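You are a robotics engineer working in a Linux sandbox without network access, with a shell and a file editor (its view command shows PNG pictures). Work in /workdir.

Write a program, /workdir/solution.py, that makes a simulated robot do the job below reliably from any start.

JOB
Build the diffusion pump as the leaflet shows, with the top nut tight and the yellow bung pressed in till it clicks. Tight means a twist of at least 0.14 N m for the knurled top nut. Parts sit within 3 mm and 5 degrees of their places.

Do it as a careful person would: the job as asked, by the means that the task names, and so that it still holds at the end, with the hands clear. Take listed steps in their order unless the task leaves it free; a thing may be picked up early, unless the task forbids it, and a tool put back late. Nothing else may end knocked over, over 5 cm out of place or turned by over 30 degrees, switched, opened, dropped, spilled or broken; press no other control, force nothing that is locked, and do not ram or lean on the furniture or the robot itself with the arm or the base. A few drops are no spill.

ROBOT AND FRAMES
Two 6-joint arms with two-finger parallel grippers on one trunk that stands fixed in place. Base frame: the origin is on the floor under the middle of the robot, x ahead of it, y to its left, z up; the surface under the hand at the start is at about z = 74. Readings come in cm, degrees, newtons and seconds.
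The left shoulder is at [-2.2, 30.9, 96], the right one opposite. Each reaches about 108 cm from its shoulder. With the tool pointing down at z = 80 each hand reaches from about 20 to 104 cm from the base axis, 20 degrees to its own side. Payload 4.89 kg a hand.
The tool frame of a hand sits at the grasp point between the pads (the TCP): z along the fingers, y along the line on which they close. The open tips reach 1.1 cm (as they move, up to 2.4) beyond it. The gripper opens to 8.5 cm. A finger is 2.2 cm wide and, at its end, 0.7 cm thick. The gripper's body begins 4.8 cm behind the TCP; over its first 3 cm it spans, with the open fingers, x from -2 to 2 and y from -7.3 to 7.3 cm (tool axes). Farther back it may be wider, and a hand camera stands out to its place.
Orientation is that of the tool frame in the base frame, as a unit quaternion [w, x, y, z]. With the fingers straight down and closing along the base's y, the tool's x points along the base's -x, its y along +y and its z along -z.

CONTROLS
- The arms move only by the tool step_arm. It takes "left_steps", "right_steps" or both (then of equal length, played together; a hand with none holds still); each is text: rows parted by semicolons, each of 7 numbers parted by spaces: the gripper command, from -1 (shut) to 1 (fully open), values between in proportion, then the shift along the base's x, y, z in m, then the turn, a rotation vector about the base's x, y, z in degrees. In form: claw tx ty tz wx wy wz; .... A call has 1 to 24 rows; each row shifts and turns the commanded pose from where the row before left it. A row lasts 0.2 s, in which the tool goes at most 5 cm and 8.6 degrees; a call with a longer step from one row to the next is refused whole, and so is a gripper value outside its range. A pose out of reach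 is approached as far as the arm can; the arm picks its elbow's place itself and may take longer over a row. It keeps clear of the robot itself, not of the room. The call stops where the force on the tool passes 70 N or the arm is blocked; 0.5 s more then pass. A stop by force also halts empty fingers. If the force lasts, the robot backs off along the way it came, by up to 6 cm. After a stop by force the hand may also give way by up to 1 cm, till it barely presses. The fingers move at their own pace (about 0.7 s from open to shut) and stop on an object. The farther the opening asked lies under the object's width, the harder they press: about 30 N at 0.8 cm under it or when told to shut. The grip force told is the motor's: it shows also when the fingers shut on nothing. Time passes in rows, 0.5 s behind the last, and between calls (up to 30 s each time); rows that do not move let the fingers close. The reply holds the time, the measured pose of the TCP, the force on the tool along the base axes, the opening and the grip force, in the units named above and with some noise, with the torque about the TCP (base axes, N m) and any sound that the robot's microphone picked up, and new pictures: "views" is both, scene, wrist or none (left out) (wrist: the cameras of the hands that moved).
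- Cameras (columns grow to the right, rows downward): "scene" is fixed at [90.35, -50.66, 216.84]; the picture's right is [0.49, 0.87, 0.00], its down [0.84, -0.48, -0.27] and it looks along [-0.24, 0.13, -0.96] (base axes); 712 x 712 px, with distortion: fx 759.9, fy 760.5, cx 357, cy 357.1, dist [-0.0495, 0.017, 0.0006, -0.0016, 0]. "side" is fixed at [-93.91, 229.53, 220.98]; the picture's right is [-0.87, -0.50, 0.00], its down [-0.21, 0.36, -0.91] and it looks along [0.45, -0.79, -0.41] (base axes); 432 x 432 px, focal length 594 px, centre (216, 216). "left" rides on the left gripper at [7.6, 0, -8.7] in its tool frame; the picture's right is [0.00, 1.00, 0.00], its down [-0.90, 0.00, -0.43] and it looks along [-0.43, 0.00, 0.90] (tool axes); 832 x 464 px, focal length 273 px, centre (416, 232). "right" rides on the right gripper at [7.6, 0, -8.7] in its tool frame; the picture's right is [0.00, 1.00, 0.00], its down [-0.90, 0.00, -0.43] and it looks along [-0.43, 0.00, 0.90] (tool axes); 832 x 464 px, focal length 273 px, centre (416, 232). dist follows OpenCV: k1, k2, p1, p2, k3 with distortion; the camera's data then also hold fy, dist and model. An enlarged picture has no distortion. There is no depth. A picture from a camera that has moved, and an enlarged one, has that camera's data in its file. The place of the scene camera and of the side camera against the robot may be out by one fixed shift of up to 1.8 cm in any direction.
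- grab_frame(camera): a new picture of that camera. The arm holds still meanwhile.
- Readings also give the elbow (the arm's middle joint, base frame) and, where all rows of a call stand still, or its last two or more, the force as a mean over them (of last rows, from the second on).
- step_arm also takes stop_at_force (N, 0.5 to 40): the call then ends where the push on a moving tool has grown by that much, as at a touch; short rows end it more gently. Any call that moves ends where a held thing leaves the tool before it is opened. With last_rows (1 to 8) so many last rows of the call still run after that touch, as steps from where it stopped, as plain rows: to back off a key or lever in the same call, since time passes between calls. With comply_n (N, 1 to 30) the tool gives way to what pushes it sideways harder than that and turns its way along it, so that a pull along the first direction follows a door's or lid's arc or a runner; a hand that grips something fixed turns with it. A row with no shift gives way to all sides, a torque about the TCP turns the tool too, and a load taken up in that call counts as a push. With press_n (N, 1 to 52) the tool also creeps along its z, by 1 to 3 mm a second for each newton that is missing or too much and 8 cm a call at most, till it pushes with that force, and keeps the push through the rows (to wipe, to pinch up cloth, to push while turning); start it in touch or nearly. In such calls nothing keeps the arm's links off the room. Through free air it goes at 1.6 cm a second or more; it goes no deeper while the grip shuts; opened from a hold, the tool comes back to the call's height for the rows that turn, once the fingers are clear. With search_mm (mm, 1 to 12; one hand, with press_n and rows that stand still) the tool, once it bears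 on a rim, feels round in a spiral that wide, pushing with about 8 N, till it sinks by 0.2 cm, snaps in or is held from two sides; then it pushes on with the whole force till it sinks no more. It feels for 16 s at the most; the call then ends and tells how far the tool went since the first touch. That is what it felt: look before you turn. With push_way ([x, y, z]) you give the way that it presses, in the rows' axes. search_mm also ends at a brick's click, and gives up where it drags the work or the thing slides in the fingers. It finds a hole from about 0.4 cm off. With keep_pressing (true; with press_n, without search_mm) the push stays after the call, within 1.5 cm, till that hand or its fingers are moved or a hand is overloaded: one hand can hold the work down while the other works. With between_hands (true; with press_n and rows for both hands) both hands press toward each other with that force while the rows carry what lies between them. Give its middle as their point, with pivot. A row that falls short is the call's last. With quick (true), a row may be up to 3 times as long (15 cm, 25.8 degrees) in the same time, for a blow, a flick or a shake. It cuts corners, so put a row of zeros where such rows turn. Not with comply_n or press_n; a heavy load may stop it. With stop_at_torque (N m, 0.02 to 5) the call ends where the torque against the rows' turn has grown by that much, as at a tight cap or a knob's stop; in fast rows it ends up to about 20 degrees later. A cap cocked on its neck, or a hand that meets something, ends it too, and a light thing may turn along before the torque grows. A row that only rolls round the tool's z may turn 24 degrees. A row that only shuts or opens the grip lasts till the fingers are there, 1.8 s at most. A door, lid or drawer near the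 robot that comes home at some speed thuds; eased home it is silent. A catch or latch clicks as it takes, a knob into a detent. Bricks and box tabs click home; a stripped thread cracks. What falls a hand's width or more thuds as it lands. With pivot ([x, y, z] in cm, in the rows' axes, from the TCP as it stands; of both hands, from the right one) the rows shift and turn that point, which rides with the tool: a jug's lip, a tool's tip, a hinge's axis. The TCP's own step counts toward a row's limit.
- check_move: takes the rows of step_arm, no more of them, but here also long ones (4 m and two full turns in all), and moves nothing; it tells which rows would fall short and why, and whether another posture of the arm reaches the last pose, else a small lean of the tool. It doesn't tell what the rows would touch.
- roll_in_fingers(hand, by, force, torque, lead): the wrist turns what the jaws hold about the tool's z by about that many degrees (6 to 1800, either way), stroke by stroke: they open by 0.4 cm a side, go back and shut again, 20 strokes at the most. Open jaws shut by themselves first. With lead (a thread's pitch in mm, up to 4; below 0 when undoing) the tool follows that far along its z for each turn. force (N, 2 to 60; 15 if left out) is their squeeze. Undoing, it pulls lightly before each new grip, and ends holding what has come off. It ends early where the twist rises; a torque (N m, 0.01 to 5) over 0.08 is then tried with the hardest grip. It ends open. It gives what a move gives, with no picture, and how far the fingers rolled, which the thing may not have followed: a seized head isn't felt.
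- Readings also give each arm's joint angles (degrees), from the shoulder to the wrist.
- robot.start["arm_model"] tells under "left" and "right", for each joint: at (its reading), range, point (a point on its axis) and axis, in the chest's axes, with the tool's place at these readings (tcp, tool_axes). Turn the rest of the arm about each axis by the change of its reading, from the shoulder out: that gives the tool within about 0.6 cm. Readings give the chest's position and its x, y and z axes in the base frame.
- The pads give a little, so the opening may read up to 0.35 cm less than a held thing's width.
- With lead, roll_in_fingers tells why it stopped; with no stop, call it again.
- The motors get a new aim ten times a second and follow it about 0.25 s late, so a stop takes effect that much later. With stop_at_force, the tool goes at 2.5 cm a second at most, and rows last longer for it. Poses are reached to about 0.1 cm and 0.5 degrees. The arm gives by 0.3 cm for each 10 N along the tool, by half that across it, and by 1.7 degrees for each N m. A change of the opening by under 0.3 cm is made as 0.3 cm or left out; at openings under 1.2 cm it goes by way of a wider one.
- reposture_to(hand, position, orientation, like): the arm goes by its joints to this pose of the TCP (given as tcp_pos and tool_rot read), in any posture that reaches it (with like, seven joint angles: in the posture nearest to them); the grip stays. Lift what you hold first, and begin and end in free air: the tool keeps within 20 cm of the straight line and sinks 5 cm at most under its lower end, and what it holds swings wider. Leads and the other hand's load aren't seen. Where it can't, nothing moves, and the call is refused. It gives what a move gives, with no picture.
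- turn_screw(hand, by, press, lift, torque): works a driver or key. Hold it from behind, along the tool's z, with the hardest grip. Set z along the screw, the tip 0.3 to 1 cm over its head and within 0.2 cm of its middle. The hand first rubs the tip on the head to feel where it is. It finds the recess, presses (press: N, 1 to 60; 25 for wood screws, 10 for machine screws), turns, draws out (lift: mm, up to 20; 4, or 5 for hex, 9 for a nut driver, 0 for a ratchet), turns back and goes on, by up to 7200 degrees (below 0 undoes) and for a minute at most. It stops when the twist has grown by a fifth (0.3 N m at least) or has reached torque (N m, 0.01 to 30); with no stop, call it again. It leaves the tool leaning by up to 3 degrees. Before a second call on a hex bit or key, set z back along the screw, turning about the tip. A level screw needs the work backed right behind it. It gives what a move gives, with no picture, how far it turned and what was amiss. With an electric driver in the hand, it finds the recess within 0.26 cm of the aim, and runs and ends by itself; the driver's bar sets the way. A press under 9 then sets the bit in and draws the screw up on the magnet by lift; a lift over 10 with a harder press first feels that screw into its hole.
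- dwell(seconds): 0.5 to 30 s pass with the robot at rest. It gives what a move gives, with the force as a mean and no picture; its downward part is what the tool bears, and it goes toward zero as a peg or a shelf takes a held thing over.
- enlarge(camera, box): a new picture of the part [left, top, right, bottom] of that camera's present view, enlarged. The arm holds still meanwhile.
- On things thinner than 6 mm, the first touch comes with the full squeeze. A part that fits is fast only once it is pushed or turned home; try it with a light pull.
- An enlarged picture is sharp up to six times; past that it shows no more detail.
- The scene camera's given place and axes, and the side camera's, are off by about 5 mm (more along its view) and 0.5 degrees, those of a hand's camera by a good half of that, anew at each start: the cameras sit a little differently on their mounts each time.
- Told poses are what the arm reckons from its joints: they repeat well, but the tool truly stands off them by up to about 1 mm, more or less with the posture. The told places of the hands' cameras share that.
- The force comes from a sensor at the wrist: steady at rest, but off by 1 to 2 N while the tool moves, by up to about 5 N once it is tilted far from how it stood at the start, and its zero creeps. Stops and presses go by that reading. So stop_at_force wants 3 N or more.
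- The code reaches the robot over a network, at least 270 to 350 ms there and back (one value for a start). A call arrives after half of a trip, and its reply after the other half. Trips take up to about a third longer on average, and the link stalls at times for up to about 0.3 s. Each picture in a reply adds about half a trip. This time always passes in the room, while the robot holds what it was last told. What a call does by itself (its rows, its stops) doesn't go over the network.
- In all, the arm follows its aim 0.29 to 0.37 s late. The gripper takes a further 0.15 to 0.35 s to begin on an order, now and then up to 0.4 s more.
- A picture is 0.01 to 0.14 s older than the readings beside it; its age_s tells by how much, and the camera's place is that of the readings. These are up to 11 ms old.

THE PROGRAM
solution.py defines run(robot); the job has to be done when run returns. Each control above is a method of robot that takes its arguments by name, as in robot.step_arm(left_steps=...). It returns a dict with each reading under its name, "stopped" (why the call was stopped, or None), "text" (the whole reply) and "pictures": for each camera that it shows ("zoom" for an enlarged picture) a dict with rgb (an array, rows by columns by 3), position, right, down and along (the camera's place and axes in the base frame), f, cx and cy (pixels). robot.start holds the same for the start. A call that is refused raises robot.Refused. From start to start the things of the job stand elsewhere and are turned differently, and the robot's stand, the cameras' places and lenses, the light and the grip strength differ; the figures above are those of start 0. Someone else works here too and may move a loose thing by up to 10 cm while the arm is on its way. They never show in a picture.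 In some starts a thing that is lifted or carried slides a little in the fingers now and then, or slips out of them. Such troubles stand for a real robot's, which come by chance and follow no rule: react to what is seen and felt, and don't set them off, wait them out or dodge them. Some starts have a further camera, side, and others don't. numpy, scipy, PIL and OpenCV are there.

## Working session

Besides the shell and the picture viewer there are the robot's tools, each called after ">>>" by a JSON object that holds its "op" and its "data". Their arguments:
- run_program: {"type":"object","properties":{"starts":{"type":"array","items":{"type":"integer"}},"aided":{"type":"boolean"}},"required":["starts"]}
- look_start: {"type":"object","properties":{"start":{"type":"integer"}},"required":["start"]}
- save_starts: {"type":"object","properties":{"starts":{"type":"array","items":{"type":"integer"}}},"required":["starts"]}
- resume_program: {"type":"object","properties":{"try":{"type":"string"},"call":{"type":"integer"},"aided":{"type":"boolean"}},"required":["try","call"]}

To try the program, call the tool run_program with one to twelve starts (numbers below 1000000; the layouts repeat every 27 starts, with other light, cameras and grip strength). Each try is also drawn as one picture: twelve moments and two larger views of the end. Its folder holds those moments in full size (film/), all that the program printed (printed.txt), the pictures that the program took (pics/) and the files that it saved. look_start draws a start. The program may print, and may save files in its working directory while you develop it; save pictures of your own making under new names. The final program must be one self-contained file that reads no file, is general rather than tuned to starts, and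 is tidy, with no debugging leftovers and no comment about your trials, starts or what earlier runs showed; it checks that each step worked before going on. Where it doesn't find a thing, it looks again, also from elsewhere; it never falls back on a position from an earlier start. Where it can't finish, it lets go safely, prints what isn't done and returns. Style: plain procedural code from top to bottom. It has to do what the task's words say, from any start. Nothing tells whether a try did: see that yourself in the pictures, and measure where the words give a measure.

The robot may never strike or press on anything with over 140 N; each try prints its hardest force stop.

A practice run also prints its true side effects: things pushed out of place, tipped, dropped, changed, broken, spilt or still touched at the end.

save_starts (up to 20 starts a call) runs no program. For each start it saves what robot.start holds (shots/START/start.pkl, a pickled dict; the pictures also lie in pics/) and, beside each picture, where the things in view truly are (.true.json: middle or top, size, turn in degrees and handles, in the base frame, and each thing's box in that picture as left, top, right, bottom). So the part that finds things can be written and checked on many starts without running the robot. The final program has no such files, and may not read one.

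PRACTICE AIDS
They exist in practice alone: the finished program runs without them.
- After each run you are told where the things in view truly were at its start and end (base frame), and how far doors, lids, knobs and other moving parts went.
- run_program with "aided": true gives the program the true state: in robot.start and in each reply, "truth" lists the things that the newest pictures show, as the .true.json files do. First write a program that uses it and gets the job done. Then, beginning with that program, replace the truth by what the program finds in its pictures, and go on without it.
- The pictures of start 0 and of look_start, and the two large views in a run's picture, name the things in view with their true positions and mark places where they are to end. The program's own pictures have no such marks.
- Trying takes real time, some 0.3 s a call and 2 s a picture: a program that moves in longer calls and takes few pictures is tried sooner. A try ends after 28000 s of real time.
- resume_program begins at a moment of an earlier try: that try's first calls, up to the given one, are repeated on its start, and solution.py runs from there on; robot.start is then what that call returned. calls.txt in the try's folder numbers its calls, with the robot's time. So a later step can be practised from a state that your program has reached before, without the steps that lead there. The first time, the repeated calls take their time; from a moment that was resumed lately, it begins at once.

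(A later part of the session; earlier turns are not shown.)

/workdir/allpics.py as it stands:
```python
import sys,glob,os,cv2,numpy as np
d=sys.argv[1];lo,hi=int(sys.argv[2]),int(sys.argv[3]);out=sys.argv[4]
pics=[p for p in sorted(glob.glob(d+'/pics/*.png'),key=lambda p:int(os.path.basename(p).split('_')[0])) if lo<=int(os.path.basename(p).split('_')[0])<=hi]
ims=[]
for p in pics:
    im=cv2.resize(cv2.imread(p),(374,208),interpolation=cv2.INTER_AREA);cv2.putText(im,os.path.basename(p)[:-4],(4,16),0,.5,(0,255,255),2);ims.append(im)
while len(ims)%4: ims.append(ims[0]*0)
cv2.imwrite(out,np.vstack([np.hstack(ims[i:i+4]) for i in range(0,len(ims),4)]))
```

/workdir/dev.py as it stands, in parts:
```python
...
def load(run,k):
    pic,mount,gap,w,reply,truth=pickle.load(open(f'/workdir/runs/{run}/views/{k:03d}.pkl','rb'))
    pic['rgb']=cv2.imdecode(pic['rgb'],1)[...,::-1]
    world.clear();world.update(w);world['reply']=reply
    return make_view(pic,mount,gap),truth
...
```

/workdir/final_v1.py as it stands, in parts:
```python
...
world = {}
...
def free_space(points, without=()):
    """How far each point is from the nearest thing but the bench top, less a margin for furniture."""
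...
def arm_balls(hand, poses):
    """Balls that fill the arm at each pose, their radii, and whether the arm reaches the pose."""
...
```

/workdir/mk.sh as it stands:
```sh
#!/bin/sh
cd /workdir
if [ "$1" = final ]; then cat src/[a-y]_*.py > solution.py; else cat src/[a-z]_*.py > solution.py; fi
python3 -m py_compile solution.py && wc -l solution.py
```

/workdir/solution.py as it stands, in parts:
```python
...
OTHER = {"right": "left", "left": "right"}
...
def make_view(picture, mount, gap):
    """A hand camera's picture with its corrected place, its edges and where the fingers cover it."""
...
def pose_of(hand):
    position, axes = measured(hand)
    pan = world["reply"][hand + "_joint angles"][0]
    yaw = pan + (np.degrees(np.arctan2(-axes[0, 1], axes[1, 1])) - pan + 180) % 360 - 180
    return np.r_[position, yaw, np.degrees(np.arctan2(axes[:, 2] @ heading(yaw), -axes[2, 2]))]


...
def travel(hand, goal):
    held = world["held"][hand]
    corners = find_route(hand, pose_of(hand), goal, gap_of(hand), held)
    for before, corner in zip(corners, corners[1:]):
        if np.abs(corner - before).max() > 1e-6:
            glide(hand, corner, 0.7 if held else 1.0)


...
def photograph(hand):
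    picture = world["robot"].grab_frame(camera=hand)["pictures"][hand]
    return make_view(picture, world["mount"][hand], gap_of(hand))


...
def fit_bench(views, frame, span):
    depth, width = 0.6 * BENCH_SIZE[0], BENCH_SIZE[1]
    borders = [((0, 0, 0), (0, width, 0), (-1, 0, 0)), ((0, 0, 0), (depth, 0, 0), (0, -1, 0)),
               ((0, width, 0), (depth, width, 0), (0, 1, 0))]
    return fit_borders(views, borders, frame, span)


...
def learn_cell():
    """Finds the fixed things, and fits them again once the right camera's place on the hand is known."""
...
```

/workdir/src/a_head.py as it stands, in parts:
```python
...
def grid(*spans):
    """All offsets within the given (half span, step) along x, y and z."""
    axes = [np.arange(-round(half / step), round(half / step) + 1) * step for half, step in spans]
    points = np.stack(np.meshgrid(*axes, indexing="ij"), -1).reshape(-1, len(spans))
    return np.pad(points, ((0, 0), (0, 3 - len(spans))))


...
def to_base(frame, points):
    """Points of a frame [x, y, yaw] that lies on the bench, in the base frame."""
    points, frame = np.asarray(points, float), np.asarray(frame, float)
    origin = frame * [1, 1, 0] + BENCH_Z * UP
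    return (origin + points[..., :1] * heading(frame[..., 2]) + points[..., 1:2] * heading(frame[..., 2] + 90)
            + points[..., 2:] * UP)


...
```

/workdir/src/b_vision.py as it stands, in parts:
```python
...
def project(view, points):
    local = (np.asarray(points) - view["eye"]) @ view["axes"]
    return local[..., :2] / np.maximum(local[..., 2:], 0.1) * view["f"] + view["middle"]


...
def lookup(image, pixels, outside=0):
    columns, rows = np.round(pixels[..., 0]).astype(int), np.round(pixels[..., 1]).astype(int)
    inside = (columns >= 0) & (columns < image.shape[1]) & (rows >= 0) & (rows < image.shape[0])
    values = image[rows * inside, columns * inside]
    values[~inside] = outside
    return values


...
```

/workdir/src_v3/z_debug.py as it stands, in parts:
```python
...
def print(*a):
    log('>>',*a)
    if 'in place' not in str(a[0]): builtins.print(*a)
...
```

View /workdir/a.png

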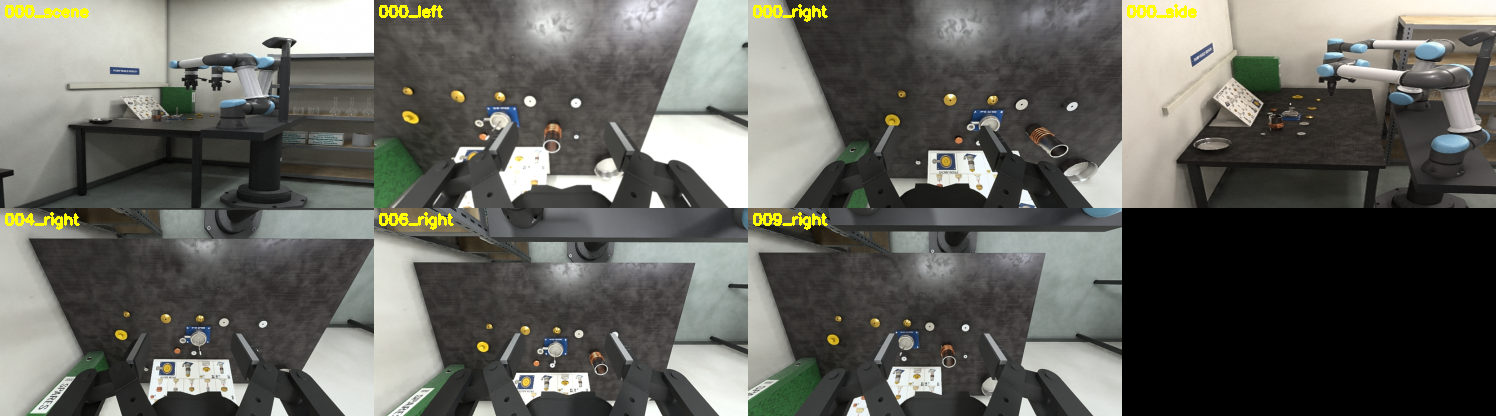

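```bash
cd /workdir && cat > fin.py <<'EOF'
import json,glob,os,cv2,numpy as np
import importlib.util
def mod(path='solution.py'):
    sp=importlib.util.spec_from_file_location('S',path);S=importlib.util.module_from_spec(sp);sp.loader.exec_module(S);return S
def pic(path):
    p=json.load(open(path[:-4]+'.json'));p['rgb']=cv2.imread(path)[...,::-1].copy();return p
def pics(d):
    return sorted(glob.glob(d+'/pics/*.png'),key=lambda p:(int(os.path.basename(p).split('_')[0]),p))
EOF
cat > t20.py <<'EOF'
from fin import *
S=mod()
np.set_printoptions(precision=2,suppress=True)
views=[]
for p in pics('runs/025_start101')[4:]:
    views.append(S.make_view(pic(p),np.zeros(6),8.5))
    print(p,S.fit_bench(views,np.array([35.,-80,0]),36))
    print('  near true',S.fit_bench(views,np.array([30.,-90,0]),6))
for d in sorted(glob.glob('runs/02[35]_*')):
    p=[p for p in pics(d) if not os.path.basename(p).startswith('000')][0]
    print(d,S.fit_bench([S.make_view(pic(p),np.zeros(6),8.5)],np.array([35.,-80,0]),36))
EOF
python t20.py
```

```text
runs/025_start101/pics/004_right.png (array([ 25.05, -93.8 ,  -1.1 ]), np.float64(0.2181592217807112))
  near true (array([ 25.65, -94.35,   0.  ]), np.float64(0.34099642880313047))
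runs/025_start101/pics/006_right.png (array([ 25.55, -94.35,   0.  ]), np.float64(0.29616354571448433))
  near true (array([ 25.6 , -94.35,   0.  ]), np.float64(0.2969973219765557))
runs/025_start101/pics/009_right.png (array([ 25.4 , -94.35,   0.  ]), np.float64(0.2836009097590326))
  near true (array([ 25.5 , -94.35,   0.  ]), np.float64(0.28534211150003136))
runs/023_start15 (array([ 25.15, -94.9 ,   0.  ]), np.float64(0.3670500919736665))
runs/023_start16 (array([ 42.95, -95.  ,  -0.7 ]), np.float64(0.33192056598085345))
runs/023_start17 (array([  34.5, -105.3,    0. ]), np.float64(0.404754849137931))
runs/023_start18 (array([  30.2 , -104.75,    0.3 ]), np.float64(0.5300963118269637))
runs/023_start19 (array([ 43.2 , -98.85,  -0.7 ]), np.float64(0.4040493564751312))
runs/023_start20 (array([ 24.85, -93.75,   0.3 ]), np.float64(0.4087652382275737))
runs/023_start21 (array([ 34.7, -93.6,   0. ]), np.float64(0.5302990617423222))
runs/023_start22 (array([ 43.65, -94.35,  -0.3 ]), np.float64(0.3089529051816553))
runs/023_start23 (array([ 24.1, -94.2,   0. ]), np.float64(0.32191099153532016))
runs/023_start24 (array([ 34.95, -95.05,   0.  ]), np.float64(0.43147144451007974))
runs/023_start25 (array([ 34.95, -94.35,   0.  ]), np.float64(0.41668547524346244))
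runs/023_start26 (array([ 29.4 , -94.85,   0.  ]), np.float64(0.5105386166959196))
runs/025_start101 (array([ 25.05, -93.8 ,  -1.1 ]), np.float64(0.2181592217807112))
runs/025_start1010 (array([ 24.95, -93.9 ,   0.  ]), np.float64(0.46626255062076594))
runs/025_start1111 (array([ 29.55, -95.2 ,   0.  ]), np.float64(0.48353875649941935))
runs/025_start1212 (array([ 34.35, -93.3 ,  -0.3 ]), np.float64(0.4489070497710129))
runs/025_start202 (array([ 29.9, -98.9,   0. ]), np.float64(0.6475911527066618))
runs/025_start303 (array([ 24.6, -94.4,   0. ]), np.float64(0.46645915424907125))
runs/025_start404 (array([ 29.55, -94.85,   0.  ]), np.float64(0.4997864285030881))
runs/025_start505 (array([ 44. , -99.2,   0.3]), np.float64(0.4156458614436725))
runs/025_start606 (array([ 29.65, -94.85,   0.3 ]), np.float64(0.6165459091598923))
runs/025_start707 (array([ 29.4, -99.2,   0. ]), np.float64(0.62471173260663))
runs/025_start808 (array([ 35.1, -95.2,   0.3]), np.float64(0.4320679505666097))
runs/025_start909 (array([  29.75, -103.  ,    0.  ]), np.float64(0.6056783521497572))
```

```bash
cd /workdir && cat > t21.py <<'EOF'
from fin import *
S=mod()
np.set_printoptions(precision=2,suppress=True,linewidth=200)
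def contrast(view,frames,borders,width):
    out=[]
    light=np.where(view["open"]>0,np.log(view["rgb"].mean(2)+10),np.nan)
    for start,end,side in borders:
        pts=np.linspace(start,end,int(np.linalg.norm(np.subtract(end,start))/1.5))
        b,d=(S.lookup(light,S.project(view,S.to_base(frames[:,None],pts+w*np.array(side))),np.nan) for w in(width,-width))
        out.append((np.nansum(np.clip(b-d,-.8,.8),1),np.isfinite(b-d).sum(1)))
    return np.array(out)
depth,width=48,126
B=[((0,0,0),(0,width,0),(-1,0,0)),((0,0,0),(depth,0,0),(0,-1,0)),((0,width,0),(depth,width,0),(0,1,0))]
for d in sorted(glob.glob('runs/02[35]_*')):
    p=[p for p in pics(d) if not os.path.basename(p).startswith('000')][0]
    v=S.make_view(pic(p),np.zeros(6),8.5)
    fr,c=S.fit_bench([v],np.array([35.,-80,0]),36)
    s=''
    for w in(1.5,.7,.35):
        o=contrast(v,fr[None],B,w)[...,0];s+=f' w{w} {o[:,0]/np.maximum(o[:,1],1)} {o[:,0].sum()/o[:,1].sum():.2f}'
    frames=np.array([35.,-80,0])+S.grid((36,1.6),(36,1.6),(12,4))
    o=contrast(v,frames,B,1.5).sum(0);tot=o[0]/o[1,o[0].argmax()]
    far=np.abs(frames-fr)[:,:2].max(1)>5
    print(d[5:],fr,s,'wrong',round(tot[far].max(),2),frames[far][tot[far].argmax()]-fr)
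EOF
python t21.py
```

```text
023_start15 [ 25.15 -94.9    0.  ]  w1.5 [0.31 0.8  0.7 ] 0.50 w0.7 [0.32 0.33 0.7 ] 0.40 w0.35 [0.34 0.18 0.64] 0.37 wrong 0.41 [5.05 0.5  0.  ]
023_start16 [ 42.95 -95.    -0.7 ]  w1.5 [0.33 0.74 0.63] 0.45 w0.7 [0.35 0.27 0.63] 0.39 w0.35 [0.32 0.15 0.56] 0.33 wrong 0.32 [-7.95  2.2  -3.3 ]
023_start17 [  34.5 -105.3    0. ]  w1.5 [0.61 0.5  0.73] 0.61 w0.7 [0.42 0.22 0.71] 0.44 w0.35 [0.42 0.11 0.67] 0.40 wrong 0.36 [-1.1 -5.1  0. ]
023_start18 [  30.2  -104.75    0.3 ]  w1.5 [0.59 0.8  0.68] 0.66 w0.7 [0.57 0.77 0.67] 0.64 w0.35 [0.56 0.44 0.53] 0.53 wrong 0.36 [ 6.4  -0.85  3.7 ]
023_start19 [ 43.2  -98.85  -0.7 ]  w1.5 [0.29 0.76 0.62] 0.43 w0.7 [0.3  0.74 0.6 ] 0.43 w0.35 [0.28 0.7  0.53] 0.40 wrong 0.36 [-8.2   1.25 -3.3 ]
023_start20 [ 24.85 -93.75   0.3 ]  w1.5 [0.24 0.8  0.69] 0.45 w0.7 [0.24 0.76 0.68] 0.44 w0.35 [0.25 0.67 0.56] 0.41 wrong 0.39 [ 5.35 -0.65 -0.3 ]
023_start21 [ 34.7 -93.6   0. ]  w1.5 [0.59 0.8  0.66] 0.65 w0.7 [0.38 0.77 0.64] 0.52 w0.35 [0.41 0.75 0.65] 0.53 wrong 0.36 [-1.3 -5.6  0. ]
023_start22 [ 43.65 -94.35  -0.3 ]  w1.5 [0.4  0.78 0.59] 0.50 w0.7 [0.37 0.31 0.58] 0.40 w0.35 [0.29 0.16 0.5 ] 0.31 wrong 0.38 [-5.45  1.55 -3.7 ]
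023_start23 [ 24.1 -94.2   0. ]  w1.5 [0.25 0.78 0.7 ] 0.46 w0.7 [0.24 0.4  0.7 ] 0.36 w0.35 [0.26 0.18 0.66] 0.32 wrong 0.41 [ 6.1 -0.2  0. ]
023_start24 [ 34.95 -95.05   0.  ]  w1.5 [0.62 0.52 0.68] 0.61 w0.7 [0.44 0.24 0.66] 0.45 w0.35 [0.46 0.12 0.64] 0.43 wrong 0.36 [-14.35   5.45  -8.  ]
023_start25 [ 34.95 -94.35   0.  ]  w1.5 [0.59 0.79 0.67] 0.64 w0.7 [0.4  0.35 0.66] 0.45 w0.35 [0.42 0.19 0.6 ] 0.42 wrong 0.37 [ 8.05 -1.65  4.  ]
023_start26 [ 29.4  -94.85   0.  ]  w1.5 [0.6  0.79 0.69] 0.66 w0.7 [0.6  0.36 0.65] 0.56 w0.35 [0.6  0.17 0.61] 0.51 wrong 0.39 [ 7.2  -1.15  4.  ]
025_start101 [ 25.05 -93.8   -1.1 ]  w1.5 [0.2  0.66 0.66] 0.40 w0.7 [0.16 0.27 0.66] 0.29 w0.35 [0.16 0.14 0.45] 0.22 wrong 0.38 [ 8.35 -2.2   5.1 ]
025_start1010 [ 24.95 -93.9    0.  ]  w1.5 [0.23 0.8  0.69] 0.45 w0.7 [0.24 0.77 0.69] 0.45 w0.35 [0.27 0.77 0.69] 0.47 wrong 0.41 [ 5.25 -0.5   0.  ]
025_start1111 [ 29.55 -95.2    0.  ]  w1.5 [0.58 0.8  0.66] 0.65 w0.7 [0.58 0.44 0.65] 0.56 w0.35 [0.57 0.19 0.54] 0.48 wrong 0.37 [ 7.05 -0.8   4.  ]
025_start1212 [ 34.35 -93.3   -0.3 ]  w1.5 [0.63 0.8  0.67] 0.67 w0.7 [0.43 0.76 0.56] 0.52 w0.35 [0.47 0.64 0.21] 0.45 wrong 0.37 [ 8.65 -1.1   4.3 ]
025_start202 [ 29.9 -98.9   0. ]  w1.5 [0.63 0.79 0.72] 0.69 w0.7 [0.61 0.77 0.72] 0.67 w0.35 [0.62 0.68 0.69] 0.65 wrong 0.39 [ 8.3 -1.9  4. ]
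025_start303 [ 24.6 -94.4   0. ]  w1.5 [0.26 0.78 0.7 ] 0.46 w0.7 [0.27 0.74 0.69] 0.46 w0.35 [0.31 0.71 0.64] 0.47 wrong 0.42 [ 8.8 -1.6  4. ]
025_start404 [ 29.55 -94.85   0.  ]  w1.5 [0.59 0.8  0.66] 0.65 w0.7 [0.59 0.36 0.65] 0.55 w0.35 [0.58 0.18 0.6 ] 0.50 wrong 0.39 [ 7.05 -1.15  4.  ]
025_start505 [ 44.  -99.2   0.3]  w1.5 [0.41 0.78 0.65] 0.52 w0.7 [0.35 0.75 0.64] 0.47 w0.35 [0.35 0.56 0.5 ] 0.42 wrong 0.42 [-5.8  1.6 -4.3]
025_start606 [ 29.65 -94.85   0.3 ]  w1.5 [0.61 0.8  0.69] 0.67 w0.7 [0.61 0.78 0.67] 0.66 w0.35 [0.62 0.69 0.54] 0.62 wrong 0.41 [ 6.95 -1.15  3.7 ]
025_start707 [ 29.4 -99.2   0. ]  w1.5 [0.6  0.79 0.71] 0.66 w0.7 [0.6  0.74 0.7 ] 0.65 w0.35 [0.61 0.6  0.69] 0.62 wrong 0.41 [ 7.2 -1.6  4. ]
025_start808 [ 35.1 -95.2   0.3]  w1.5 [0.63 0.79 0.66] 0.67 w0.7 [0.43 0.69 0.66] 0.53 w0.35 [0.43 0.2  0.63] 0.43 wrong 0.38 [ 7.9 -0.8  3.7]
025_start909 [  29.75 -103.      0.  ]  w1.5 [0.6  0.79 0.7 ] 0.66 w0.7 [0.59 0.73 0.68] 0.64 w0.35 [0.59 0.62 0.64] 0.61 wrong 0.34 [-9.15 -1.    0.  ]
```

View /workdir/runs/025_start101/pics/004_right.png

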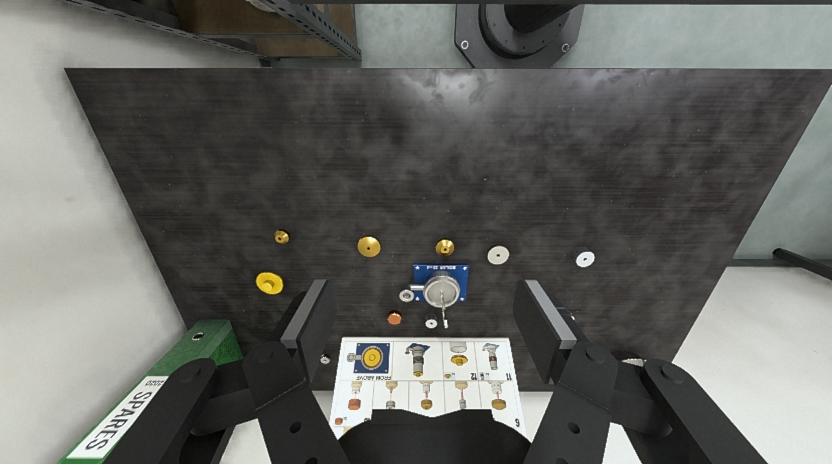

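```bash
cd /workdir && python allpics.py runs/025_start606 186 213 a.png; python allpics.py runs/025_start303 255 338 b.png
```

```text
(no output)
```

View /workdir/a.png

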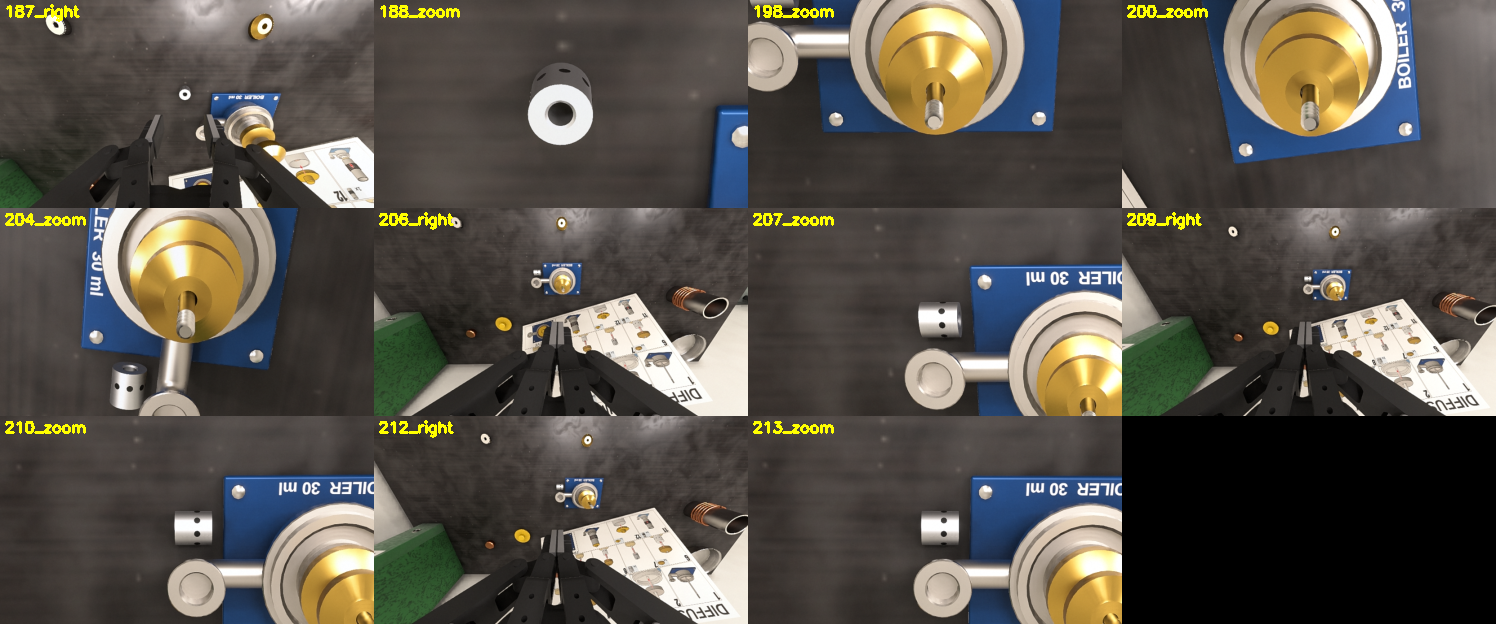

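View /workdir/b.png

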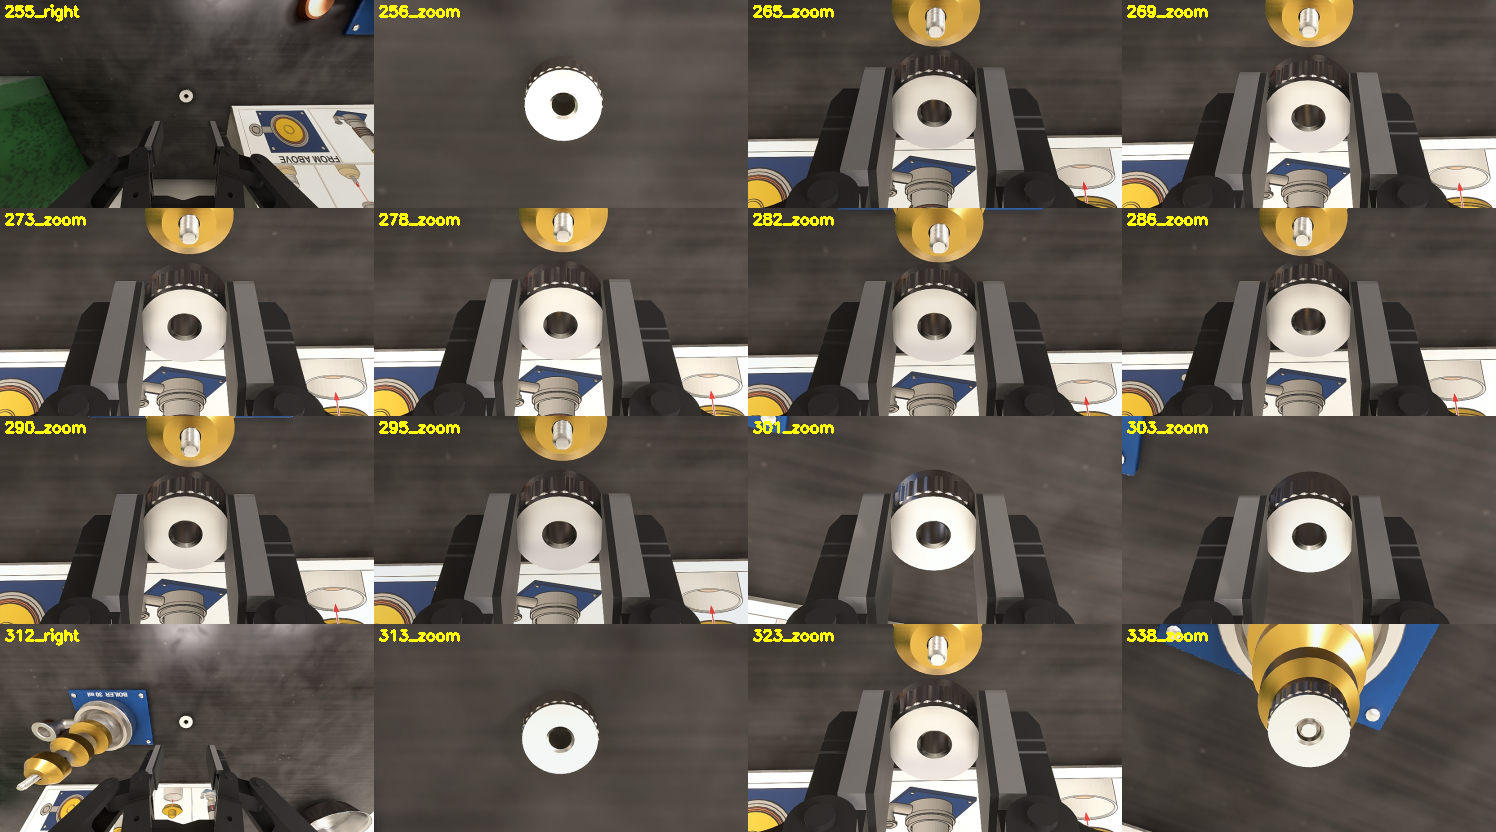

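```bash
cd /workdir && rm -rf src_v4 && cp -r src src_v4 && ./mk.sh && cat > t22.py <<'EOF'
from fin import *
import pickle
S=mod('final_v1.py')
np.set_printoptions(precision=2,suppress=True,linewidth=200)
def contrast(view,frames,borders,width,clip):
    out=[]
    light=np.where(view["open"]>0,np.log(view["rgb"].mean(2)+10),np.nan)
    for start,end,side in borders:
        pts=np.linspace(start,end,int(np.linalg.norm(np.subtract(end,start))/1.5))
        b,d=(S.lookup(light,S.project(view,S.to_base(frames[:,None],pts+w*np.array(side))),np.nan) for w in(width,-width))
        out.append((np.nansum(np.clip(b-d,-clip,clip),1),np.isfinite(b-d).sum(1)))
    return np.array(out)
depth,width=48,126
B=[((0,0,0),(0,width,0),(-1,0,0)),((0,0,0),(depth,0,0),(0,-1,0)),((0,width,0),(depth,width,0),(0,1,0))]
X=[((-2,0,0),(-14,0,0),(0,1,0)),((-2,width,0),(-14,width,0),(0,-1,0))]
for d in sorted(glob.glob('runs/02[35]_*')):
    p=[p for p in pics(d) if not os.path.basename(p).startswith('000')][0]
    v=S.make_view(pic(p),np.zeros(6),8.5)
    fr,c=S.fit_bench([v],np.array([35.,-80,0]),36)
    s=''
    for name,b,clip,ang in(('old',B,.8,4),('ext',B+X,.8,4),('ext.4',B+X,.4,4),('ext.4a2',B+X,.4,2)):
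        frames=np.array([35.,-80,0])+S.grid((36,1.6),(36,1.6),(12,ang))
        o=contrast(v,frames,b,1.5,clip).sum(0);tot=o[0]/o[1,o[0].argmax()]/clip*.8
        far=np.abs(frames-fr)[:,:2].max(1)>4
        s+=f' | {name} {tot[~far].max():.2f} {tot[far].max():.2f}'
    print(d[5:].ljust(14),s)
EOF
python t22.py
```

```text
1763 solution.py
023_start15     | old 0.50 0.41 | ext 0.49 0.39 | ext.4 0.58 0.47 | ext.4a2 0.58 0.48
023_start16     | old 0.49 0.35 | ext 0.45 0.30 | ext.4 0.55 0.39 | ext.4a2 0.55 0.39
023_start17     | old 0.66 0.36 | ext 0.62 0.34 | ext.4 0.72 0.42 | ext.4a2 0.72 0.48
023_start18     | old 0.67 0.36 | ext 0.64 0.34 | ext.4 0.71 0.43 | ext.4a2 0.71 0.43
023_start19     | old 0.46 0.40 | ext 0.41 0.35 | ext.4 0.53 0.43 | ext.4a2 0.53 0.43
023_start20     | old 0.47 0.39 | ext 0.45 0.36 | ext.4 0.48 0.45 | ext.4a2 0.51 0.44
023_start21     | old 0.66 0.36 | ext 0.62 0.34 | ext.4 0.70 0.42 | ext.4a2 0.70 0.47
023_start22     | old 0.50 0.38 | ext 0.45 0.34 | ext.4 0.54 0.43 | ext.4a2 0.54 0.43
023_start23     | old 0.49 0.41 | ext 0.48 0.38 | ext.4 0.51 0.47 | ext.4a2 0.51 0.47
023_start24     | old 0.66 0.37 | ext 0.62 0.35 | ext.4 0.71 0.44 | ext.4a2 0.71 0.47
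023_start25     | old 0.65 0.37 | ext 0.60 0.34 | ext.4 0.68 0.43 | ext.4a2 0.68 0.49
023_start26     | old 0.66 0.39 | ext 0.63 0.36 | ext.4 0.72 0.42 | ext.4a2 0.72 0.42
025_start101    | old 0.39 0.38 | ext 0.38 0.36 | ext.4 0.49 0.47 | ext.4a2 0.49 0.47
025_start1010   | old 0.45 0.41 | ext 0.44 0.38 | ext.4 0.49 0.47 | ext.4a2 0.51 0.46
025_start1111   | old 0.65 0.37 | ext 0.62 0.34 | ext.4 0.71 0.40 | ext.4a2 0.71 0.41
025_start1212   | old 0.62 0.37 | ext 0.58 0.35 | ext.4 0.68 0.46 | ext.4a2 0.68 0.47
025_start202    | old 0.70 0.39 | ext 0.66 0.36 | ext.4 0.74 0.44 | ext.4a2 0.74 0.44
025_start303    | old 0.48 0.42 | ext 0.46 0.39 | ext.4 0.49 0.45 | ext.4a2 0.49 0.45
025_start404    | old 0.66 0.39 | ext 0.63 0.36 | ext.4 0.71 0.42 | ext.4a2 0.71 0.42
025_start505    | old 0.53 0.42 | ext 0.48 0.37 | ext.4 0.53 0.44 | ext.4a2 0.56 0.48
025_start606    | old 0.69 0.41 | ext 0.66 0.38 | ext.4 0.74 0.45 | ext.4a2 0.74 0.45
025_start707    | old 0.68 0.41 | ext 0.65 0.38 | ext.4 0.73 0.44 | ext.4a2 0.73 0.44
025_start808    | old 0.63 0.38 | ext 0.59 0.35 | ext.4 0.69 0.42 | ext.4a2 0.69 0.43
025_start909    | old 0.67 0.35 | ext 0.64 0.33 | ext.4 0.72 0.42 | ext.4a2 0.72 0.42
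```

>>> {"op": "run_program", "data": {"starts": [303], "aided": true}}

```text
start 303: the program ran to its end; ended at 246 s after 124 calls; force stops 0; side effects: pressed on steel shelving with the arm or base; picture: runs/026_start303/film.png
truly, at the start (base frame, cm): splash plate middle [48.2, -15.7, 74.4], turned 131.0 degrees; large chimney middle [61.3, 5.4, 75.2], turned -90.0 degrees; large jet skirt middle [46.0, -54.2, 74.7], turned -143.0 degrees; medium chimney middle [73.3, -42.1, 75.1], turned 99.0 degrees; medium jet skirt middle [76.0, -53.1, 74.7], turned -34.0 degrees; small chimney middle [56.8, -43.2, 75.0], turned 24.0 degrees; small jet skirt middle [92.4, -54.8, 74.7], turned 83.0 degrees; copper cold cap middle [68.3, -42.9, 74.8], turned -2.0 degrees; pump barrel middle [55.0, -24.6, 80.2], turned -8.0 degrees; knurled top nut middle [80.8, -58.9, 74.6], turned 1.0 degrees; inlet bung middle [63.8, -54.0, 75.2], turned -8.0 degrees; cap middle [6.7, -64.5, 92.7], turned -171.0 degrees
truly, at the end (base frame, cm): splash plate middle [66.6, -31.0, 77.8], turned 137.0 degrees; large chimney middle [66.6, -31.0, 79.5], turned -90.0 degrees; large jet skirt middle [38.9, -54.9, 74.7], turned -145.0 degrees; medium chimney middle [73.3, -42.1, 75.1], turned 99.0 degrees; medium jet skirt middle [76.0, -53.1, 74.7], turned -34.0 degrees; small chimney middle [56.8, -43.2, 75.0], turned 24.0 degrees; small jet skirt middle [92.4, -54.8, 74.7], turned 83.0 degrees; copper cold cap middle [68.3, -42.9, 74.8], turned -2.0 degrees; pump barrel middle [55.0, -24.6, 80.2], turned -8.0 degrees; knurled top nut middle [80.8, -58.9, 74.6], turned 1.0 degrees; inlet bung middle [63.8, -54.0, 75.2], turned -8.0 degrees
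 stopped in row 11 (right hand): the arm was blocked (forearm on something outside); the commanded pose is now the measured one
large skirt: the arm was stopped: stopped in row 4 (right hand): the arm was blocked; the commanded pose is now the measured one
large skirt: the arm was stopped: stopped in row 3 (right hand): the arm was blocked; the commanded pose is now the measured one
large skirt: the arm was stopped: stopped in row 2 (right hand): the arm was blocked (forearm on something outside); the commanded pose is now the measured one
large skirt: the arm was stopped: stopped in row 2 (right hand): the arm was blocked (forearm on something outside); the commanded pose is now the measured one
large skirt: the arm was stopped: stopped in row 2 (right hand): the arm was blocked (forearm on something outside); the commanded pose is now the measured one
large skirt: the arm was stopped: stopped in row 2 (right hand): the arm was blocked (forearm on something outside); the commanded pose is now the measured one
large skirt: the arm was stopped: stopped in row 2 (right hand): the arm was blocked (forearm on something outside); the commanded pose is now the measured one
large skirt: the arm was stopped: stopped in row 2 (right hand): the arm was blocked (forearm on something outside); the commanded pose is now the measured one
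large skirt: the arm was stopped: stopped in row 2 (right hand): the arm was blocked (forearm on something outside); the commanded pose is now the measured one
large skirt: the arm was stopped: stopped in row 2 (right hand): the arm was blocked (forearm on something outside); the commanded pose is now the measured one
large skirt: the arm was stopped: stopped in row 2 (right hand): the arm was blocked (forearm on something outside); the commanded pose is now the measured one
large skirt: the arm was stopped: stopped in row 2 (right hand): the arm was blocked (forearm on something outside); the commanded pose is now the measured one
large skirt: the arm was stopped: stopped in row 2 (right hand): the arm was blocked (forearm on something outside); the commanded pose is now the measured one
large skirt: the arm was stopped: stopped in row 2 (right hand): the arm was blocked (forearm on something outside); the commanded pose is now the measured one
Stopped: the large skirt could not be fitted. Not done: large skirt, medium chimney, medium skirt, small chimney, small skirt, top nut, cold cap, barrel, bung.
built 2 t 245.3 views 36 real 118
```

```bash
cd /workdir && sed -n 1,6p runs/026_start303/log.txt | cut -c1-200; grep -n -A24 "large chimney: in place" runs/026_start303/log.txt | cut -c1-330; ls runs/026_start303/film
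```

```text
[3 6] borders [ 24.9 -94.4   0. ] 0.46
[5 8] borders [ 82.7 -29.9   1. ] 0.8
[16 31] mount [ 0.16 -0.39 -0.03 -0.32  0.14 -0.09] [ 66.66 -30.96  74.  ] [0.81 0.77 0.76 0.8  0.81] v8 boiler:0.79 boiler:0.79 boiler:0.79
[16 31] boiler [ 66.66 -30.96 -90.  ]
[16 31] borders [ 24.6 -93.9   0. ] 0.47
[16 31] borders [ 82.7 -29.7   1. ] 0.8
37:[76 147] >> large chimney: in place
38-[76 147] grip large skirt (np.float64(0.0), 'right', array([ 46.11, -54.24,  76.31,   0.  ,   0.  ]), np.float64(7.1))
39-[76 147] grip large skirt (np.float64(0.0), 'right', array([ 46.11, -54.24,  76.31,   0.  ,   0.  ]), np.float64(7.1))
40-[80 153]   recognise right [ 46.11 -54.24  74.75] large skirt v33 large skirt:0.86 small chimney:0.31 top nut:0.29 [ 46.11 -54.16  74.75] [0. 0. 1.] TRUE [46.0, -54.2, 74.7] 0
41-[87 169]   recognise right [ 46.11 -54.16  74.75] None v34 top nut:0.02 small chimney:0.02 medium chimney:0.02
42-[87 169] >> large skirt: the fingers shut to 0.0 cm, which is not its width
43-[88 173] look [ 46.15 -54.14 105.99   0.11   0.11] True
44-[90 173]   recognise right [ 39.06 -54.9   75.2 ] large skirt v36 large skirt:0.96 top nut:0.39 small chimney:0.39 [ 39.01 -54.89  74.75] [0. 0. 1.] TRUE [38.9, -54.9, 74.7] 0
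45-[90 173] grip large skirt (np.float64(53.43021336391504), 'right', array([ 39.01, -54.89,  76.31,   0.  ,   0.  ]), np.float64(7.1))
46-[90 173] grip large skirt (np.float64(53.43021336391504), 'right', array([ 39.01, -54.89,  76.31,   0.  ,   0.  ]), np.float64(7.1))
47-[94 180]     step_arm stopped in row 11 (right hand): the arm was blocked (forearm on something outside) [] [41.09, -52.64, 93.83] [-1.2, -0.4, -0.1] [0.06, -0.19, 0.0] 7.12
48-[94 184] >> large skirt: the arm was stopped: stopped in row 11 (right hand): the arm was blocked (forearm on something outside); the commanded pose is now the measured one
49-[94 184] grip large skirt (np.float64(53.43021336391504), 'right', array([ 39.01, -54.89,  76.31,   0.  ,   0.  ]), np.float64(7.1))
50-[94 184] grip large skirt (np.float64(53.43021336391504), 'right', array([ 39.01, -54.89,  76.31,   0.  ,   0.  ]), np.float64(7.1))
51-[96 186]     step_arm stopped in row 4 (right hand): the arm was blocked [] [41.03, -52.99, 89.59] [-1.1, -0.6, 0.0] [0.07, -0.17, 0.01] 7.12
52-[96 188] >> large skirt: the arm was stopped: stopped in row 4 (right hand): the arm was blocked; the commanded pose is now the measured one
53-[96 188] grip large skirt (np.float64(53.43021336391504), 'right', array([ 39.01, -54.89,  76.31,   0.  ,   0.  ]), np.float64(7.1))
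54-[96 188] grip large skirt (np.float64(53.43021336391504), 'right', array([ 39.01, -54.89,  76.31,   0.  ,   0.  ]), np.float64(7.1))
55-[98 190]     step_arm stopped in row 3 (right hand): the arm was blocked [] [40.15, -53.87, 87.63] [-0.4, -0.1, 0.5] [0.01, -0.05, 0.01] 7.12
56-[98 192] >> large skirt: the arm was stopped: stopped in row 3 (right hand): the arm was blocked; the commanded pose is now the measured one
57-[98 192] grip large skirt (np.float64(53.43021336391504), 'right', array([ 39.01, -54.89,  76.31,   0.  ,   0.  ]), np.float64(7.1))
58-[98 192] grip large skirt (np.float64(53.43021336391504), 'right', array([ 39.01, -54.89,  76.31,   0.  ,   0.  ]), np.float64(7.1))
59-[100 193]     step_arm stopped in row 2 (right hand): the arm was blocked (forearm on something outside) [] [40.0, -53.91, 87.04] [-0.1, -0.3, 0.2] [0.05, -0.02, 0.0] 7.12
60-[100 194] >> large skirt: the arm was stopped: stopped in row 2 (right hand): the arm was blocked (forearm on something outside); the commanded pose is now the measured one
61-[100 194] grip large skirt (np.float64(53.43021336391504), 'right', array([ 39.01, -54.89,  76.31,   0.  ,   0.  ]), np.float64(7.1))
00_0s.png
01_17s.png
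02_37s.png
03_57s.png
04_76s.png
05_94s.png
06_107s.png
07_128s.png
08_156s.png
09_184s.png
10_219s.png
11_246s.png
```

View /workdir/runs/026_start303/film.png

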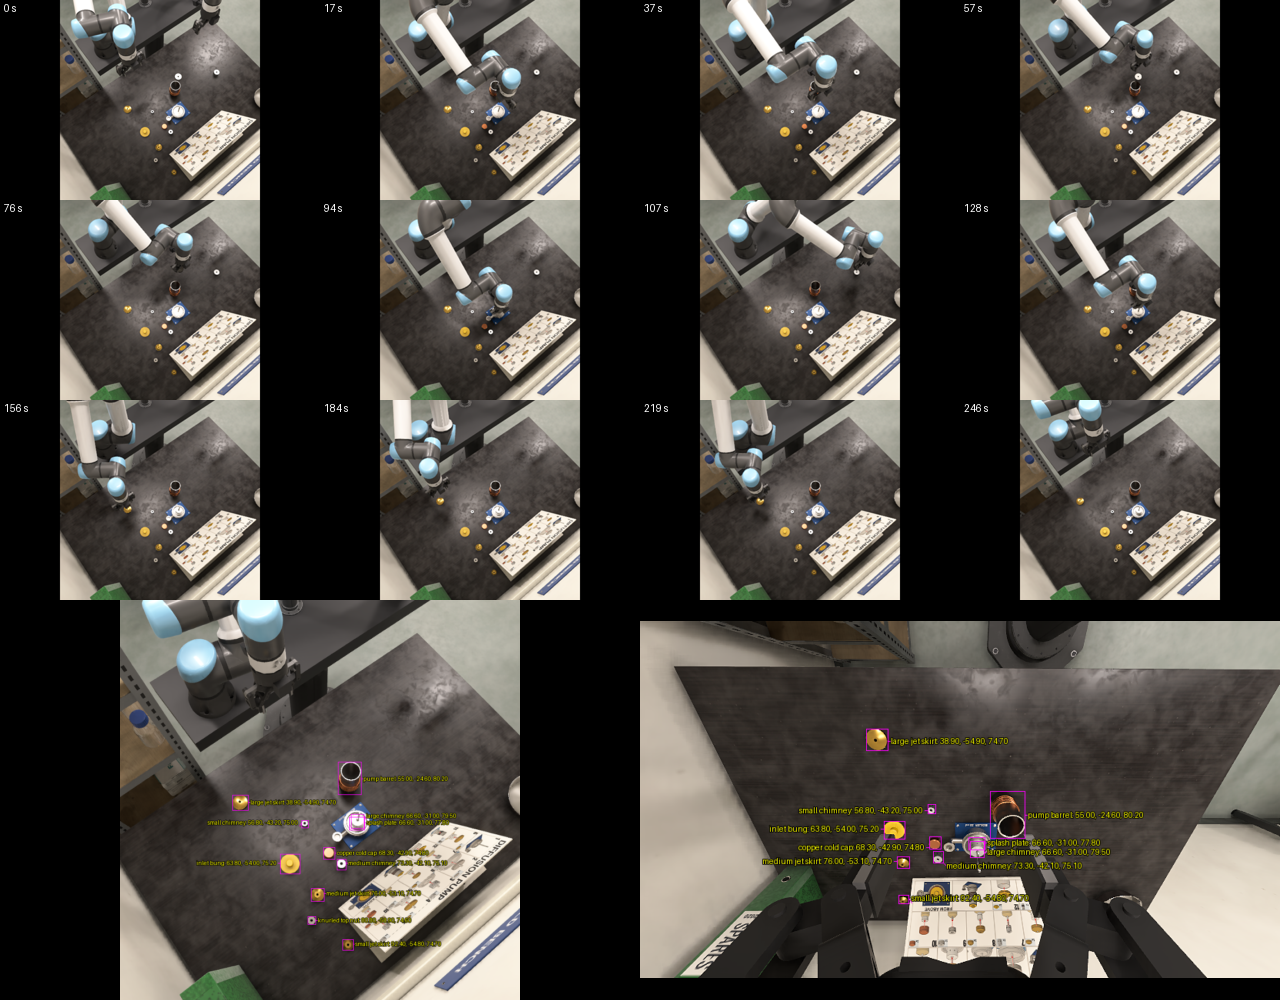

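```bash
cd /workdir && grep -o "arm was blocked.*\] \[.*" runs/026_start303/log.txt | cut -c1-140 | grep -v ">>" | head -20; cat dev.py; cat > t23.py <<'EOF'
from fin import *
import pickle
S=mod('final_v1.py')
np.set_printoptions(precision=2,suppress=True,linewidth=200)
d=pickle.load(open('runs/026_start303/views/036.pkl','rb'))
S.world.update(d[3]);print(S.world['bench'],S.to_base(S.world['bench'],[*S.SHELF_CORNER,0]))
for p in ([41.09,-52.64,93.83],[41.03,-52.99,89.59],[40.15,-53.87,87.63],[40,-53.91,87.04],[39.01,-54.89,76.3],[46.11,-54.24,76.3],[46.11,-54.24,85.3],[46.15,-54.14,106]):
    pose=np.array([p+[0,0]])
    b,r,ok=S.arm_balls('right',pose)
    g=S.free_space(b[0])-r;k=g.argmin()
    print(p,round(g[k],2),k,b[0,k],r[k])
EOF
python t23.py
```

```text
arm was blocked (forearm on something outside) [] [41.09, -52.64, 93.83] [-1.2, -0.4, -0.1] [0.06, -0.19, 0.0] 7.12
arm was blocked [] [41.03, -52.99, 89.59] [-1.1, -0.6, 0.0] [0.07, -0.17, 0.01] 7.12
arm was blocked [] [40.15, -53.87, 87.63] [-0.4, -0.1, 0.5] [0.01, -0.05, 0.01] 7.12
arm was blocked (forearm on something outside) [] [40.0, -53.91, 87.04] [-0.1, -0.3, 0.2] [0.05, -0.02, 0.0] 7.12
arm was blocked (forearm on something outside) [] [40.92, -53.59, 86.91] [-0.9, -0.6, -0.2] [0.09, -0.14, -0.01] 7.12
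arm was blocked (forearm on something outside) [] [40.78, -53.8, 85.82] [-0.5, -0.8, 0.0] [0.1, -0.08, 0.0] 7.12
arm was blocked (forearm on something outside) [] [40.67, -53.84, 85.51] [-0.9, -0.3, 0.4] [0.05, -0.13, 0.0] 7.12
arm was blocked (forearm on something outside) [] [40.79, -53.89, 85.39] [-0.5, -0.3, 0.2] [0.02, -0.09, 0.0] 7.12
arm was blocked (forearm on something outside) [] [39.75, -54.24, 85.21] [1.1, 2.8, -0.9] [-0.27, 0.09, 0.02] 7.12
arm was blocked (forearm on something outside) [] [40.55, -53.79, 85.26] [-0.8, 0.5, 0.4] [-0.07, -0.13, 0.01] 7.12
arm was blocked (forearm on something outside) [] [40.57, -53.78, 85.12] [-1.0, 0.0, 0.4] [0.0, -0.17, 0.01] 7.12
arm was blocked (forearm on something outside) [] [40.64, -53.85, 85.15] [-0.6, -0.2, 0.2] [0.04, -0.11, 0.0] 7.12
arm was blocked (forearm on something outside) [] [40.72, -53.84, 85.19] [-0.6, 0.0, -0.1] [0.01, -0.1, -0.01] 7.12
arm was blocked (forearm on something outside) [] [40.62, -53.99, 85.17] [-0.2, -0.2, -0.1] [0.02, -0.05, 0.01] 7.12
arm was blocked (forearm on something outside) [] [40.62, -53.89, 85.23] [-1.1, -0.3, 0.3] [0.04, -0.16, 0.0] 7.12
import glob,pickle,numpy as np,cv2,time
np.set_printoptions(precision=3,suppress=True,linewidth=200)
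exec(''.join(open(f).read() for f in sorted(glob.glob('/workdir/src/[a-y]_*.py'))))
def draw(view,name,place,im=None,col=(255,0,255)):
    if im is None:
        im=np.clip(view['rgb'],0,255).astype(np.uint8);im[view['open']==0]//=2
    P,_,_=outline(name,place,view['eye'])
    for u in project(view,P+place[0]): cv2.circle(im,tuple(np.round(u).astype(int)),1,col,-1)
    return im
def sheet(ims,cols,out='v/a.png',w=None):
    ims=[cv2.resize(i,(w,int(i.shape[0]*w/i.shape[1])),interpolation=cv2.INTER_AREA) if w else i for i in ims]
    while len(ims)%cols:ims.append(ims[0]*0)
    cv2.imwrite('/workdir/'+out,np.vstack([np.hstack(ims[i:i+cols]) for i in range(0,len(ims),cols)])[...,::-1])
NM={'splash plate':'splash plate','large chimney':'large chimney','large jet skirt':'large skirt','medium chimney':'medium chimney','medium jet skirt':'medium skirt','small chimney':'small chimney','small jet skirt':'small skirt','copper cold cap':'cold cap','pump barrel':'barrel','knurled top nut':'top nut','inlet bung':'bung'}
def load(run,k):
    pic,mount,gap,w,reply,truth=pickle.load(open(f'/workdir/runs/{run}/views/{k:03d}.pkl','rb'))
    pic['rgb']=cv2.imdecode(pic['rgb'],1)[...,::-1]
    world.clear();world.update(w);world['reply']=reply
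    return make_view(pic,mount,gap),truth
def rgb(v): return np.clip(v['rgb'],0,255).astype(np.uint8)
[ 24.6 -93.9   0. ] [ 14.3 -57.9  74. ]
[41.09, -52.64, 93.83] 1.89 21 [ 18.12 -50.65 123.29] 4.8
[41.03, -52.99, 89.59] 1.63 21 [ 18.78 -51.35 120.39] 4.8
[40.15, -53.87, 87.63] 1.07 21 [ 18.34 -51.74 119.01] 4.8
[40, -53.91, 87.04] 1.0 21 [ 18.32 -51.81 118.6 ] 4.8
[39.01, -54.89, 76.3] 0.23 19 [ 18.7  -53.08 117.27] 4.8
[46.11, -54.24, 76.3] 1.71 10 [ 17.71 -49.14 136.24] 6.2
[46.11, -54.24, 85.3] 2.54 18 [ 18.88 -50.34 125.25] 4.8
[46.15, -54.14, 106] 2.56 20 [ 19.28 -50.58 132.89] 4.8
```

View /workdir/runs/026_start303/film/10_219s.png

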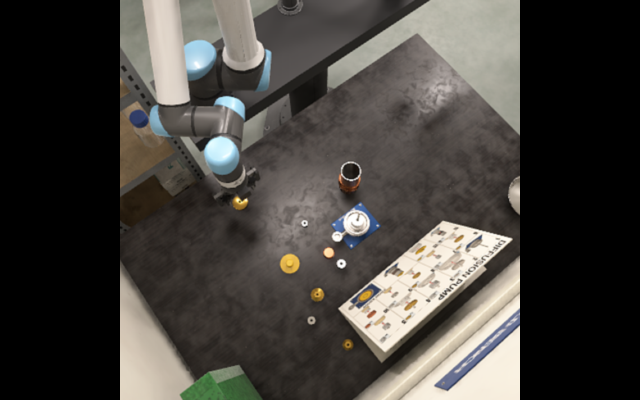

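```bash
cd /workdir && cat src/[a-y]_*.py > solution.py && cat >> solution.py <<'EOF'

def run(robot):
    world.update({"robot": robot, "reply": robot.start, "built": [], "loose": {}, "last seen": {}, "failed grips": [],
                  "held": dict.fromkeys(OTHER), "claw": dict.fromkeys(OTHER, 1.0),
                  "mount": dict.fromkeys(OTHER, np.zeros(6))})
    learn_cell()
    print(world['bench'],world['mount'],world['boiler'])
    for pose in ([56,-30,112,0,0],[52,-25,112,130,35],[52,-25,112,130,50],[50,-62,112,110,0],[50,-62,112,110,40],[55,-50,112,120,50],[55,-50,112,0,0],[45,-20,112,-140,0],[45,-20,112,-140,45],[56,-30,112,0,0]):
        try:
            travel('right',np.array(pose,float));photograph('right');print(pose)
        except Trouble as t: print(pose,t)
    travel('right',np.array([47,-54,92,0,0.]))
    travel('left',np.array([60,20,112,-130,45.]));photograph('left')
    print(world['reply']['right_elbow'],world['reply']['right_joint angles'],pose_of('right'))
    robot.grab_frame(camera='scene')
EOF
```

```text
(no output)
```

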